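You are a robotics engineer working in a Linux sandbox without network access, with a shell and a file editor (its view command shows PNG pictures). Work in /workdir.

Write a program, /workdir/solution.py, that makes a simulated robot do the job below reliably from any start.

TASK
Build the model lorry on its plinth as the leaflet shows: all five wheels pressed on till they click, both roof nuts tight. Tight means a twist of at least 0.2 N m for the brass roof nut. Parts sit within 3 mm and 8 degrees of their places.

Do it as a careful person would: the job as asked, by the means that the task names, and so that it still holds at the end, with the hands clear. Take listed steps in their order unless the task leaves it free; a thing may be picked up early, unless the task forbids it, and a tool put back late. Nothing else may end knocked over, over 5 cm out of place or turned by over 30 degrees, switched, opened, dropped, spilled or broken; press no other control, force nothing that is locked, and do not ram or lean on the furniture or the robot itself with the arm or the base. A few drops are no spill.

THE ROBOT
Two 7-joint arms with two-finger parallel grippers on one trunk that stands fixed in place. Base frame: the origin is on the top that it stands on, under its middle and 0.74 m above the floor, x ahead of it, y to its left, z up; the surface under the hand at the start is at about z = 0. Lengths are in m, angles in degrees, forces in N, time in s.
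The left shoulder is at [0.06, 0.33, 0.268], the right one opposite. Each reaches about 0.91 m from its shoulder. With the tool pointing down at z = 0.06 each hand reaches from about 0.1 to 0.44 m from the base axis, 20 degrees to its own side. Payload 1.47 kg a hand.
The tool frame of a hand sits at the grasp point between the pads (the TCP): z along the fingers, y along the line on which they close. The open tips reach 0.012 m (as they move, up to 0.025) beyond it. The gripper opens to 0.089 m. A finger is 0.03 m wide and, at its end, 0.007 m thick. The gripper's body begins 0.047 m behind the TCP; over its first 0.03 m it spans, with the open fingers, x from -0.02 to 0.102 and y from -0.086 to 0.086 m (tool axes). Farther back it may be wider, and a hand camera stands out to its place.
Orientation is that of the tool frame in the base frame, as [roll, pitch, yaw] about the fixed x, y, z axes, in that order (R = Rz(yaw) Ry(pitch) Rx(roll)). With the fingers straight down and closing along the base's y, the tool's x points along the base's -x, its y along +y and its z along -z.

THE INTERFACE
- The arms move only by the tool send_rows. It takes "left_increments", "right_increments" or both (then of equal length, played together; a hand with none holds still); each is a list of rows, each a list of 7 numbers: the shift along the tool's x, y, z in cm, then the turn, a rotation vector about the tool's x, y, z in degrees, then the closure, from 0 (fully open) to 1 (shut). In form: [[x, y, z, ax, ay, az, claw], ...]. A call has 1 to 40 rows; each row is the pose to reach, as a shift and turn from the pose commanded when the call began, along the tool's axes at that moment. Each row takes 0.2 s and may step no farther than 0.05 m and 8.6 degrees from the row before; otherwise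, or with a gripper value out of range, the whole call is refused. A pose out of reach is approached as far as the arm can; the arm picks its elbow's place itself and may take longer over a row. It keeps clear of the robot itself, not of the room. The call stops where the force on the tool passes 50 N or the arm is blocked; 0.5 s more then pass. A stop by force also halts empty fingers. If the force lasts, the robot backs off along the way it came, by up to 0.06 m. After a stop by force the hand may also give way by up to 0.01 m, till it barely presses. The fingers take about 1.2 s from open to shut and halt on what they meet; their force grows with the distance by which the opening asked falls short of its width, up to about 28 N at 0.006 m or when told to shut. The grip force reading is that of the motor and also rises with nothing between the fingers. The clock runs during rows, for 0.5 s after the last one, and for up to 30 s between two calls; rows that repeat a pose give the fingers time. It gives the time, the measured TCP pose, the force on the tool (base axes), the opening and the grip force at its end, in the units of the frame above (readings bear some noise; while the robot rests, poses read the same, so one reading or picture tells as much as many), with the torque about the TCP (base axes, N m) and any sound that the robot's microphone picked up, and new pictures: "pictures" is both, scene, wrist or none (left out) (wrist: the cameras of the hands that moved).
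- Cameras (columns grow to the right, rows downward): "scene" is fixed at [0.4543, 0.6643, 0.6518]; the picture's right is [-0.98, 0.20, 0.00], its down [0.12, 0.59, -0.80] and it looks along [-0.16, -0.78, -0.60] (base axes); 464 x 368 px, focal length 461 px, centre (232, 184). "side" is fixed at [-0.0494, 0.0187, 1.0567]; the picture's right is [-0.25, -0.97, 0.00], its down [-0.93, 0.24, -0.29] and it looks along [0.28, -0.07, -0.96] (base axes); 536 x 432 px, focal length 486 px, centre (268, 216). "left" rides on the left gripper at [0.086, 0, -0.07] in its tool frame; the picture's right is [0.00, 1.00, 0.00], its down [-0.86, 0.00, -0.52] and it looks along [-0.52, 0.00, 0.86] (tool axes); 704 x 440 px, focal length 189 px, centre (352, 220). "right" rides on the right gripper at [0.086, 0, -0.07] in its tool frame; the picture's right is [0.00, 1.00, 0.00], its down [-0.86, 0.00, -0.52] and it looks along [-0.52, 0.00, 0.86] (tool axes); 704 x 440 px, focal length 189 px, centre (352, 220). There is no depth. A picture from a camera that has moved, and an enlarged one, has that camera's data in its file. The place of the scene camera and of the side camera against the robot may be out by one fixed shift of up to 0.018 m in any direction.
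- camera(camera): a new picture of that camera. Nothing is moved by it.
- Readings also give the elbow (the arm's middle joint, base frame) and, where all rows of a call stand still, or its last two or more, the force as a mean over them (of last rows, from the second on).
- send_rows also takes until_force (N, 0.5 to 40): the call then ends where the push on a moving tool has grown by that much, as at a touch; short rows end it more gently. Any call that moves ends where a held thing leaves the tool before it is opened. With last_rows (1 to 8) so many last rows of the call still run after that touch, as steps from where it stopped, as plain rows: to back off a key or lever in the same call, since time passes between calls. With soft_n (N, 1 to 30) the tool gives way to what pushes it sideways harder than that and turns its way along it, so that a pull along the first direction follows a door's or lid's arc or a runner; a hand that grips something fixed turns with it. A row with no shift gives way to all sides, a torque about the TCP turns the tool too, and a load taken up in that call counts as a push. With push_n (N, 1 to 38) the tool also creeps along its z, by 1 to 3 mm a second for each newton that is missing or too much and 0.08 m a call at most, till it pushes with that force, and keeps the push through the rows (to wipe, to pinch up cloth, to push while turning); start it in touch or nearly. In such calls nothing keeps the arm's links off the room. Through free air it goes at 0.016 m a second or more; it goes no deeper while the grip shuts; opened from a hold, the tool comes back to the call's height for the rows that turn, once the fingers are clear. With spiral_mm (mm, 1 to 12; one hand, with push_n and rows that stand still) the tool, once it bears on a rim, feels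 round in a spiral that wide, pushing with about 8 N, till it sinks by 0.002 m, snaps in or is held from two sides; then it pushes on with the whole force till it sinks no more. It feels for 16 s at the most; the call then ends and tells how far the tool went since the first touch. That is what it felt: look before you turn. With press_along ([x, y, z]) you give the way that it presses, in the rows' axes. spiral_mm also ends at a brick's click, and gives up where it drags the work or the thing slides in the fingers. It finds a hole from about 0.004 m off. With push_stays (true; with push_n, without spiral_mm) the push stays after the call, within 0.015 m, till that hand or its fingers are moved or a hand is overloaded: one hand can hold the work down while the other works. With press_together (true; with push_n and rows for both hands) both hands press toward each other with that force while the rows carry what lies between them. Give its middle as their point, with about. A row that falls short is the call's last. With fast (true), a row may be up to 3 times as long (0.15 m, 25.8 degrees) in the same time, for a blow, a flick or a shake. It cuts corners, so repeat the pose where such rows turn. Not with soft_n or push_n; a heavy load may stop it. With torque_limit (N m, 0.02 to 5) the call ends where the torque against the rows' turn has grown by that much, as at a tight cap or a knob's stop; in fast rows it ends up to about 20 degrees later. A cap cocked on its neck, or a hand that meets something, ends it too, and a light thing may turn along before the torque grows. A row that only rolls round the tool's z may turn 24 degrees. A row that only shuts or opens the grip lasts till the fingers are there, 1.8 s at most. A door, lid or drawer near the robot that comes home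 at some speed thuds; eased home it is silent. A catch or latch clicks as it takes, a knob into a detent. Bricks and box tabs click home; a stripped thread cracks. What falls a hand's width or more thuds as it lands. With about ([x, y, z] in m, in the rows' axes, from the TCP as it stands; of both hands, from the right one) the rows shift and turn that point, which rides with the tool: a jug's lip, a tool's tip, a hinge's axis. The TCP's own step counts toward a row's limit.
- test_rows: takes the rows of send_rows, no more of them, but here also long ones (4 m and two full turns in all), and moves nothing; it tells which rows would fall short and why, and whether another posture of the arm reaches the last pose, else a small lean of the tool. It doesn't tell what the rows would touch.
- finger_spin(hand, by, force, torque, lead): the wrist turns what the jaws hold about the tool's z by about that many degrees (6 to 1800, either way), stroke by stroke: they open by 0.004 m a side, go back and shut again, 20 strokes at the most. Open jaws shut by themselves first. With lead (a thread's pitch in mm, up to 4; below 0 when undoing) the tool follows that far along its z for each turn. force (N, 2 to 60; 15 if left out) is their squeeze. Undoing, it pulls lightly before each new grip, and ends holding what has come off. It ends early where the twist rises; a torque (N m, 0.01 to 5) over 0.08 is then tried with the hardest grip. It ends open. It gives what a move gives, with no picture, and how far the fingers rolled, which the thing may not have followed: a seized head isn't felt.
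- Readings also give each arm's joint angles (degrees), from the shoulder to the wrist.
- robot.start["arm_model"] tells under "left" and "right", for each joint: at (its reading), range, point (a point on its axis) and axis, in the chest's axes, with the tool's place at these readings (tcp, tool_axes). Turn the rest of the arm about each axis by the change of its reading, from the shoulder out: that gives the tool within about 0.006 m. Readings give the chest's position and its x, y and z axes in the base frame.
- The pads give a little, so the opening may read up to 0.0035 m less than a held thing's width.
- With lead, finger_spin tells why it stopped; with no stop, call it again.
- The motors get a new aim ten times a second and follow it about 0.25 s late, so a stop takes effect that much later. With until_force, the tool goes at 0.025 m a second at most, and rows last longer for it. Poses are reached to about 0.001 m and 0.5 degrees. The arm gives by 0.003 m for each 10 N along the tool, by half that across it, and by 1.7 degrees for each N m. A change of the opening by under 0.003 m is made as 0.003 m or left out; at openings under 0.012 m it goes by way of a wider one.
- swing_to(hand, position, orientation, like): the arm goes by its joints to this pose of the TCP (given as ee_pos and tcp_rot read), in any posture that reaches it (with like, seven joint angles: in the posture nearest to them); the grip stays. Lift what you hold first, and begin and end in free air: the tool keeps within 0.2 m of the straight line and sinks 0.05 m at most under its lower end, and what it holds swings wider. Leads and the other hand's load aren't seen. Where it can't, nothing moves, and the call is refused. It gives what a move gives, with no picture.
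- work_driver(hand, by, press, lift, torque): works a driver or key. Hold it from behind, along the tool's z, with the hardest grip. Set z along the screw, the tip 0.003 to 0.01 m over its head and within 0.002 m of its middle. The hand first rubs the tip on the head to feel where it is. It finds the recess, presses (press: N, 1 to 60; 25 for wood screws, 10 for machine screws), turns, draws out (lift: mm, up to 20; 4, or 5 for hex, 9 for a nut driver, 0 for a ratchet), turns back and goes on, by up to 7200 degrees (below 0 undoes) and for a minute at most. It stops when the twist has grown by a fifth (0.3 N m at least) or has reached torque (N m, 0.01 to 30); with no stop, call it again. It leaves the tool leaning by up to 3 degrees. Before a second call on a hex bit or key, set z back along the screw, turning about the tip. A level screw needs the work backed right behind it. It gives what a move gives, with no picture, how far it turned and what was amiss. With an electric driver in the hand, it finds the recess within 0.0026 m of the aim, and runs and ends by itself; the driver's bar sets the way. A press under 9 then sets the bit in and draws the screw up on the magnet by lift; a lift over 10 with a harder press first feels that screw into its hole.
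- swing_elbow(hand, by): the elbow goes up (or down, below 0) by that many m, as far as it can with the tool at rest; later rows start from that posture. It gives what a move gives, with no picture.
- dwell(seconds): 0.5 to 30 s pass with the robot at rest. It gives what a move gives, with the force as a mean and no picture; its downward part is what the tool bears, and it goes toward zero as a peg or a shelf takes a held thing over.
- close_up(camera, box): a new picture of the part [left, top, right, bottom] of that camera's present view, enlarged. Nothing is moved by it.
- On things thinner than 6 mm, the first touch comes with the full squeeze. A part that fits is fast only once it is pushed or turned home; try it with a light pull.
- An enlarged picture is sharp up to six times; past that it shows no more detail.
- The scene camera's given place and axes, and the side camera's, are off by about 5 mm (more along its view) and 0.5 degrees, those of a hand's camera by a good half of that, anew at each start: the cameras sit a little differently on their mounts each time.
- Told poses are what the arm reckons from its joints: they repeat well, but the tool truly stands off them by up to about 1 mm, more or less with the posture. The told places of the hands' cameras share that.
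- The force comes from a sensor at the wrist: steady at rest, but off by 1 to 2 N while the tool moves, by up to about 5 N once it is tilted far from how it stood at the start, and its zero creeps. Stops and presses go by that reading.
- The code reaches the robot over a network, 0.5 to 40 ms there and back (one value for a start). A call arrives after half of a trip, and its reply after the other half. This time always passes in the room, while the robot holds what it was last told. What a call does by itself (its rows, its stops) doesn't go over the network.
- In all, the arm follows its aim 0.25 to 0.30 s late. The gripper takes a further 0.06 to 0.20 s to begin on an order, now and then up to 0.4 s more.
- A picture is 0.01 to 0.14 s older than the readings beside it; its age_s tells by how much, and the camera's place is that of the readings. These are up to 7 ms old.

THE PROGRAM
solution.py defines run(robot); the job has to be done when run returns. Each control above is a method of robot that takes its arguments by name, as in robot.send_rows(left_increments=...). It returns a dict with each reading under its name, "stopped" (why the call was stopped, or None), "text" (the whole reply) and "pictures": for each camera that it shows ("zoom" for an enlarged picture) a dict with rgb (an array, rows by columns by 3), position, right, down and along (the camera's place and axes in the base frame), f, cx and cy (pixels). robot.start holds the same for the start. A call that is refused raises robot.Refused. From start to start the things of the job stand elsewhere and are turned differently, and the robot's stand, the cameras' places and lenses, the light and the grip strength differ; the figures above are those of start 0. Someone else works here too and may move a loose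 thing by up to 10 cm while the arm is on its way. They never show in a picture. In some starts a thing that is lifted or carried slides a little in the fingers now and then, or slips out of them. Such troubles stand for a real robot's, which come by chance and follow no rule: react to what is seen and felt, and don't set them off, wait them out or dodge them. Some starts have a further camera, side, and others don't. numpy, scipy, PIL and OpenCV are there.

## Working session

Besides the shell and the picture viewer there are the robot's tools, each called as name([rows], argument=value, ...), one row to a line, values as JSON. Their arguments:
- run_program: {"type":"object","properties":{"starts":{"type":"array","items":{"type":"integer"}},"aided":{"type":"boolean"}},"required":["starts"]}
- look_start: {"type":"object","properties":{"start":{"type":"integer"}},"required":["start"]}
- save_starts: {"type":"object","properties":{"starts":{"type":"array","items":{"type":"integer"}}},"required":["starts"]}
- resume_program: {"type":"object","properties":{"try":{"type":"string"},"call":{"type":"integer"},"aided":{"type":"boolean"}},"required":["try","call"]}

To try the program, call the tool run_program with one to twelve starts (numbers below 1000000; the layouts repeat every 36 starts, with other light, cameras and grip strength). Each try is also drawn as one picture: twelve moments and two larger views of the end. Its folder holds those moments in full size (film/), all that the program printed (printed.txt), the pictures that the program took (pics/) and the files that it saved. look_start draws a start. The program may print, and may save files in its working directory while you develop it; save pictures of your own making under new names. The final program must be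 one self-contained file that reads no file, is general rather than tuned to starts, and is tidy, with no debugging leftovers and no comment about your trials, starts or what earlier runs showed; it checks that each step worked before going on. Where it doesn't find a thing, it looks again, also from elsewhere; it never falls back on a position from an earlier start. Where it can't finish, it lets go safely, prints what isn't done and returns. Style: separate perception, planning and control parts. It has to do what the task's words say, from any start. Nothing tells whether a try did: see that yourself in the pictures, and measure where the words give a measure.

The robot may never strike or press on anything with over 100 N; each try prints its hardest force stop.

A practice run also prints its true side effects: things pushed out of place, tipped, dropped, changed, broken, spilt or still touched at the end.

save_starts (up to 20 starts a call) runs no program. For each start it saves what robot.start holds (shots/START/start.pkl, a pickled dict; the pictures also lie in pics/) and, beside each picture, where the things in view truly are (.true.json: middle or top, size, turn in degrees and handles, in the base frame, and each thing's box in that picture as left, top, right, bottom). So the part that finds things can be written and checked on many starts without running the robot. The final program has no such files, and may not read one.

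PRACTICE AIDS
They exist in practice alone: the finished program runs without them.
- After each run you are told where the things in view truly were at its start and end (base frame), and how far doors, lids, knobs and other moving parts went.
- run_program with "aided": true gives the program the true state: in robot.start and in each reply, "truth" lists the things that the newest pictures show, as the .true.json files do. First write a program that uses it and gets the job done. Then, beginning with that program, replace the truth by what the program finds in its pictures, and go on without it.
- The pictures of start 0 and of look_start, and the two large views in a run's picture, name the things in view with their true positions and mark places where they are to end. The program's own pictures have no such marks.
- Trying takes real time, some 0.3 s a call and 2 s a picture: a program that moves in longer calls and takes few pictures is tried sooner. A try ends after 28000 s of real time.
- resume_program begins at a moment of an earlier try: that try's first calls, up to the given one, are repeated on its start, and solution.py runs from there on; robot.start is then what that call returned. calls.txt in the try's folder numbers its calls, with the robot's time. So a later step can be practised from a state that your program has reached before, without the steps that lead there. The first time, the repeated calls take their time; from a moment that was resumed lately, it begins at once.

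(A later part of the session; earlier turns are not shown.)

```bash
cd /workdir; cat mk.sh exp/j0.py exp/dev.py; ls -t exp | head -30; grep -n "showing" src/*
```

```text
#!/bin/bash
# build: src/*.py in order; with an argument, that experiment file is appended (it may redefine run)
cd /workdir; (cat src/*.py; [ -n "$1" ] && cat exp/dev.py $@) > solution.py; python -c "import solution"



import pickle, time, os, glob
np.set_printoptions(precision=2, suppress=True, linewidth=170)
VIEWS, STATES, LOG, CALLS = [], {}, open('log.txt', 'w'), [0]
RESUME = None
def say(*a):
    print(CALLS[0], *a, file=LOG, flush=True)
_view0 = Arm._view
def _logged(self, picture):
    v = _view0(self, picture)
    with open('views.pkl', 'ab') as f:
        pickle.dump(dict(clock=self.reading['clock'], side=self.side, tool=self.tool, opening=self.opening, mount=self.mount, call=CALLS[0],
                      f=v.focal, centre=v.centre, sum=int(picture['rgb'][::7, ::7].sum()), posture=self.posture, state=snapshot(B[0], False) if B else None), f)
    return v
Arm._view = _logged
B = []
def snapshot(b, full=True):
    T = b.bench.things + [a.palm for a in sorted(b.arms, key=lambda a: a.side)]
    ix = lambda t: T.index(t) if t else None
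    d = dict(things=[(t.mounting, ix(t.bearer)) for t in T], fitted={LEAFLET.index(s): T.index(t) for s, t in b.fitted.items()})
    if full:
        d.update(plain=b.bench.room.plain, heights=b.bench.room.heights.astype(np.float16), first=b.arms[0].side, site=b.site, lore=[(t.last_seen, [(m, ix(x)) for m, x in t.haunts]) for t in T],
                 arms={a.side: dict(reading={k: v for k, v in a.reading.items() if k not in ('pictures', 'truth')}, aim=a.aim, claw=a.claw, mount=a.mount, calibrated=a.calibrated) for a in b.arms},
                 more={a.side: (a.stand and (a.stand.tool, a.stand.hover, a.stand.gate, a.stand.above, a.stand.cost, a.stand.sweep), a.grasp and (a.grasp.tool, a.grasp.width, a.grasp.flaw)) for a in b.arms})
    return d
def restore(b, d):
    T = b.bench.things + [a.palm for a in sorted(b.arms, key=lambda a: a.side)]
    for t, (m, i) in zip(T, d['things']): t.put(m, None if i is None else T[i])
    b.fitted.update({LEAFLET[s]: T[t] for s, t in d['fitted'].items()})
    if 'heights' in d:
        b.bench.room.heights = d['heights'].astype(float); b.bench.room.plain = d.get('plain', d['heights'] == 0); b.bench.room.settle(); b.site = d.get('site')
        for a in b.arms: a.__dict__.update(d['arms'][a.side])
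        for t, (seen, haunts) in zip(T, d.get('lore', [])): t.last_seen, t.haunts = seen, [(m, None if i is None else T[i]) for m, i in haunts]
        for a in b.arms if 'more' in d else []:
            s, g = d['more'][a.side]; a.stand, a.grasp = s and Stand(a, *s), g and Grasp(*g)
        b.arms.sort(key=lambda a: a.side != d['first'])
def keep(b, key=None):
    STATES[key or CALLS[0]] = snapshot(b); pickle.dump(STATES, open('states.pkl', 'wb'))
def tw(t): return np.r_[t[:3] / MM, t[3:] / DEG].round(1)
TRUTH = [None]
def versus(kind, where):
    m = carry(where, kind.shape.middle); T = TRUTH[0] or []
    T = T['things'] if isinstance(T, dict) else T
    t = min(T, key=lambda t: np.linalg.norm(t['centre'] - m), default=None)
    return 'err %s' % ((m - t['centre']) / MM).round(1) if t and np.linalg.norm(t['centre'] - m) < .012 else ''
def told(s): return '%s lean %.0f %s cost %.2f ret %.2f sweep %.0f' % (s.arm.side, np.arccos(min(1, -s.tool[2, 2])) / DEG, (s.above / DEG).round().astype(int), s.cost, np.hypot(*(s.gate - s.tool)[:2, 3]), s.sweep / DEG)
def mis(bench, place, part): return 'out %.1f aside %.1f turn %.1f' % tuple(np.array(bench.misfit(place, part)) / [MM, MM, DEG])
def trace(tag, *a):
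    if tag == 'measure': say('    measure', a[0].kind.name, 's %.2f m %.3f c %.2f' % (a[1].support, a[2], a[3]), tw(np.r_[a[1].pose[:3, 3] - a[0].pose[:3, 3], to_twist(a[1].pose @ inverse(a[0].pose))[3:]]), versus(a[0].kind, a[1].pose))
    elif tag == 'identify':
        r = sorted(((round(float(f.support), 2), t.kind.name, (f.pose[:3, 3] / MM).round(), f.pose[2, :3].round(1)) for t, f in a[0].items()), key=lambda x: -x[0])[:2]
        if r and r[0][0] > .2: say('  identify', *r[0], '|', *r[1][:2] if len(r) > 1 else '')
    elif tag == 'mount': say('mount', tw(to_twist(inverse(CAMERA) @ a[0].pose)), round(a[0].support, 2))
    elif tag == 'plan':
        m = a[0]; say('  plan', m.part.kind.name, (m.part.middle / MM).round(), 'to', m.place.bearer.name if m.place.bearer else 'TABLE %s' % np.round(m.place.spot), 'w %.1f' % (m.grasp.width / MM), 'tip', (carry(m.grasp.tool, tip_reach(m.grasp.width) * Z) / MM).round(), 'total %.2f' % m.cost, told(m.stand))
    elif tag == 'put': say('  put', told(a[0]))
    elif tag == 'grip': say('    grip %.1f (%.1f)' % (a[0].opening / MM, a[1] / MM), a[0].reading[a[0].side + '_gripper_force'])
    elif tag == 'out': say('   ', mis(B[0].bench, a[1], a[0].held), 'F', a[0].force, 'touch' if a[0].reading['stopped'] else '')
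    elif tag == 'released': say('  released', mis(*a))
    elif tag == 'squeezed': say('  squeezed %.1f' % (a[0].opening / MM), a[1], a[0].force)
    elif tag == 'pressed': say('  pressed', a[1], '%.1f' % a[2])
    elif tag == 'stroke': say('  stroke %.0f z %.1f w %.1f' % (a[1], a[0].tool[2, 3] / MM, a[0].opening / MM), a[0].force, a[0].reading[a[0].side + '_ft_torque'], (a[0].posture / DEG).round())
    elif tag == 'step':
        say('STEP', LEAFLET.index(a[1]), a[1].kind.name, 'clock', a[0].arms[0].reading['clock'], 'real %.0f' % (time.time() - T0)); keep(a[0])
    elif tag == 'setback': say('SETBACK', a[1]); keep(a[0])
    else: say(' ', tag, *a)
T0 = time.time()
class Counted:
    def __init__(self, robot, start): self._r = robot; self.start = start; self.Refused = robot.Refused
    def __getattr__(self, name):
        def call(**k):
            if time.time() - T0 > 4400: raise RuntimeError('dev cutoff')
            try: r = getattr(self._r, name)(**k)
            except self.Refused as e:
                say('   REFUSED', name, np.round(k.get('like', 0)), str(e)[:300]); raise
            CALLS[0] += 1
            if r.get('truth'): TRUTH[0] = r['truth']
            if name == 'test_rows' and 'short by' in r['text']: say('   ?', r['text'][:260])
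            if r.get('heard') or (r.get('stopped') and ('until_force' not in k or 'asked' not in r['stopped'])): say('   !', name, str(r.get('stopped'))[:110], r.get('heard'))
            return r
        return call
def run(robot):
    import traceback
    start = robot.start
    if RESUME:
        folder, call = RESUME; CALLS[0] = call
        start = pickle.load(open(glob.glob(f'/workdir/runs/{folder}/**/first.pkl', recursive=True)[0], 'rb'))
    pickle.dump(start, open('first.pkl', 'wb'))
    b = Builder(Counted(robot, start)); B.append(b)
    if RESUME: restore(b, pickle.load(open(glob.glob(f'/workdir/runs/{folder}/**/states.pkl', recursive=True)[0], 'rb'))[call])
    try: (main if 'main' in globals() else Builder.build)(b)
    except Exception:
        say(traceback.format_exc()); print(traceback.format_exc()[-300:])
    keep(b, 'end')
    say('END real %.0f cpu %.0f' % (time.time() - T0, time.process_time()), 'fitted', len(b.fitted))
w313.py
dev.py
t3.py
idf.py
nutway.py
nutdim.py
t2.py
t.py
rum.py
flat2.py
feas.py
flat.py
k1.py
remap.py
vroom.py
seen.py
post.py
rests.py
sights.py
slides.py
s1.py
n2.py
n1.py
col.py
pres.py
show.py
why.py
plan.py
j2.py
j4.py
src/c1_edges.py:90:    def showing(self, kind):
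src/c1_edges.py:141:        return (np.count_nonzero(self.showing(kind)[rows, columns]) + 3) / (len(rows) + 6)
src/c4_bench.py:188:        labels, _ = ndimage.label(ndimage.binary_closing(view.showing(kind), iterations=2))
src/c4_bench.py:190:        for patch in find_patches(view, view.showing(kind) & ~hidden):
src/c4_bench.py:194:        return [(patch, hidden & (view.showing(kind) | view.fingers)) for patch in joined.values()]
src/c4_bench.py:224:                if view.showing(kind)[patch].mean() > 0.15 and unit(view.rays(centroid(patch)))[2] < -0.5:
src/c4_bench.py:242:            if 0.2 < area / part.kind.shape.radius**2 < 4.5 and view.showing(part.kind)[patch].mean() > 0.25:
```

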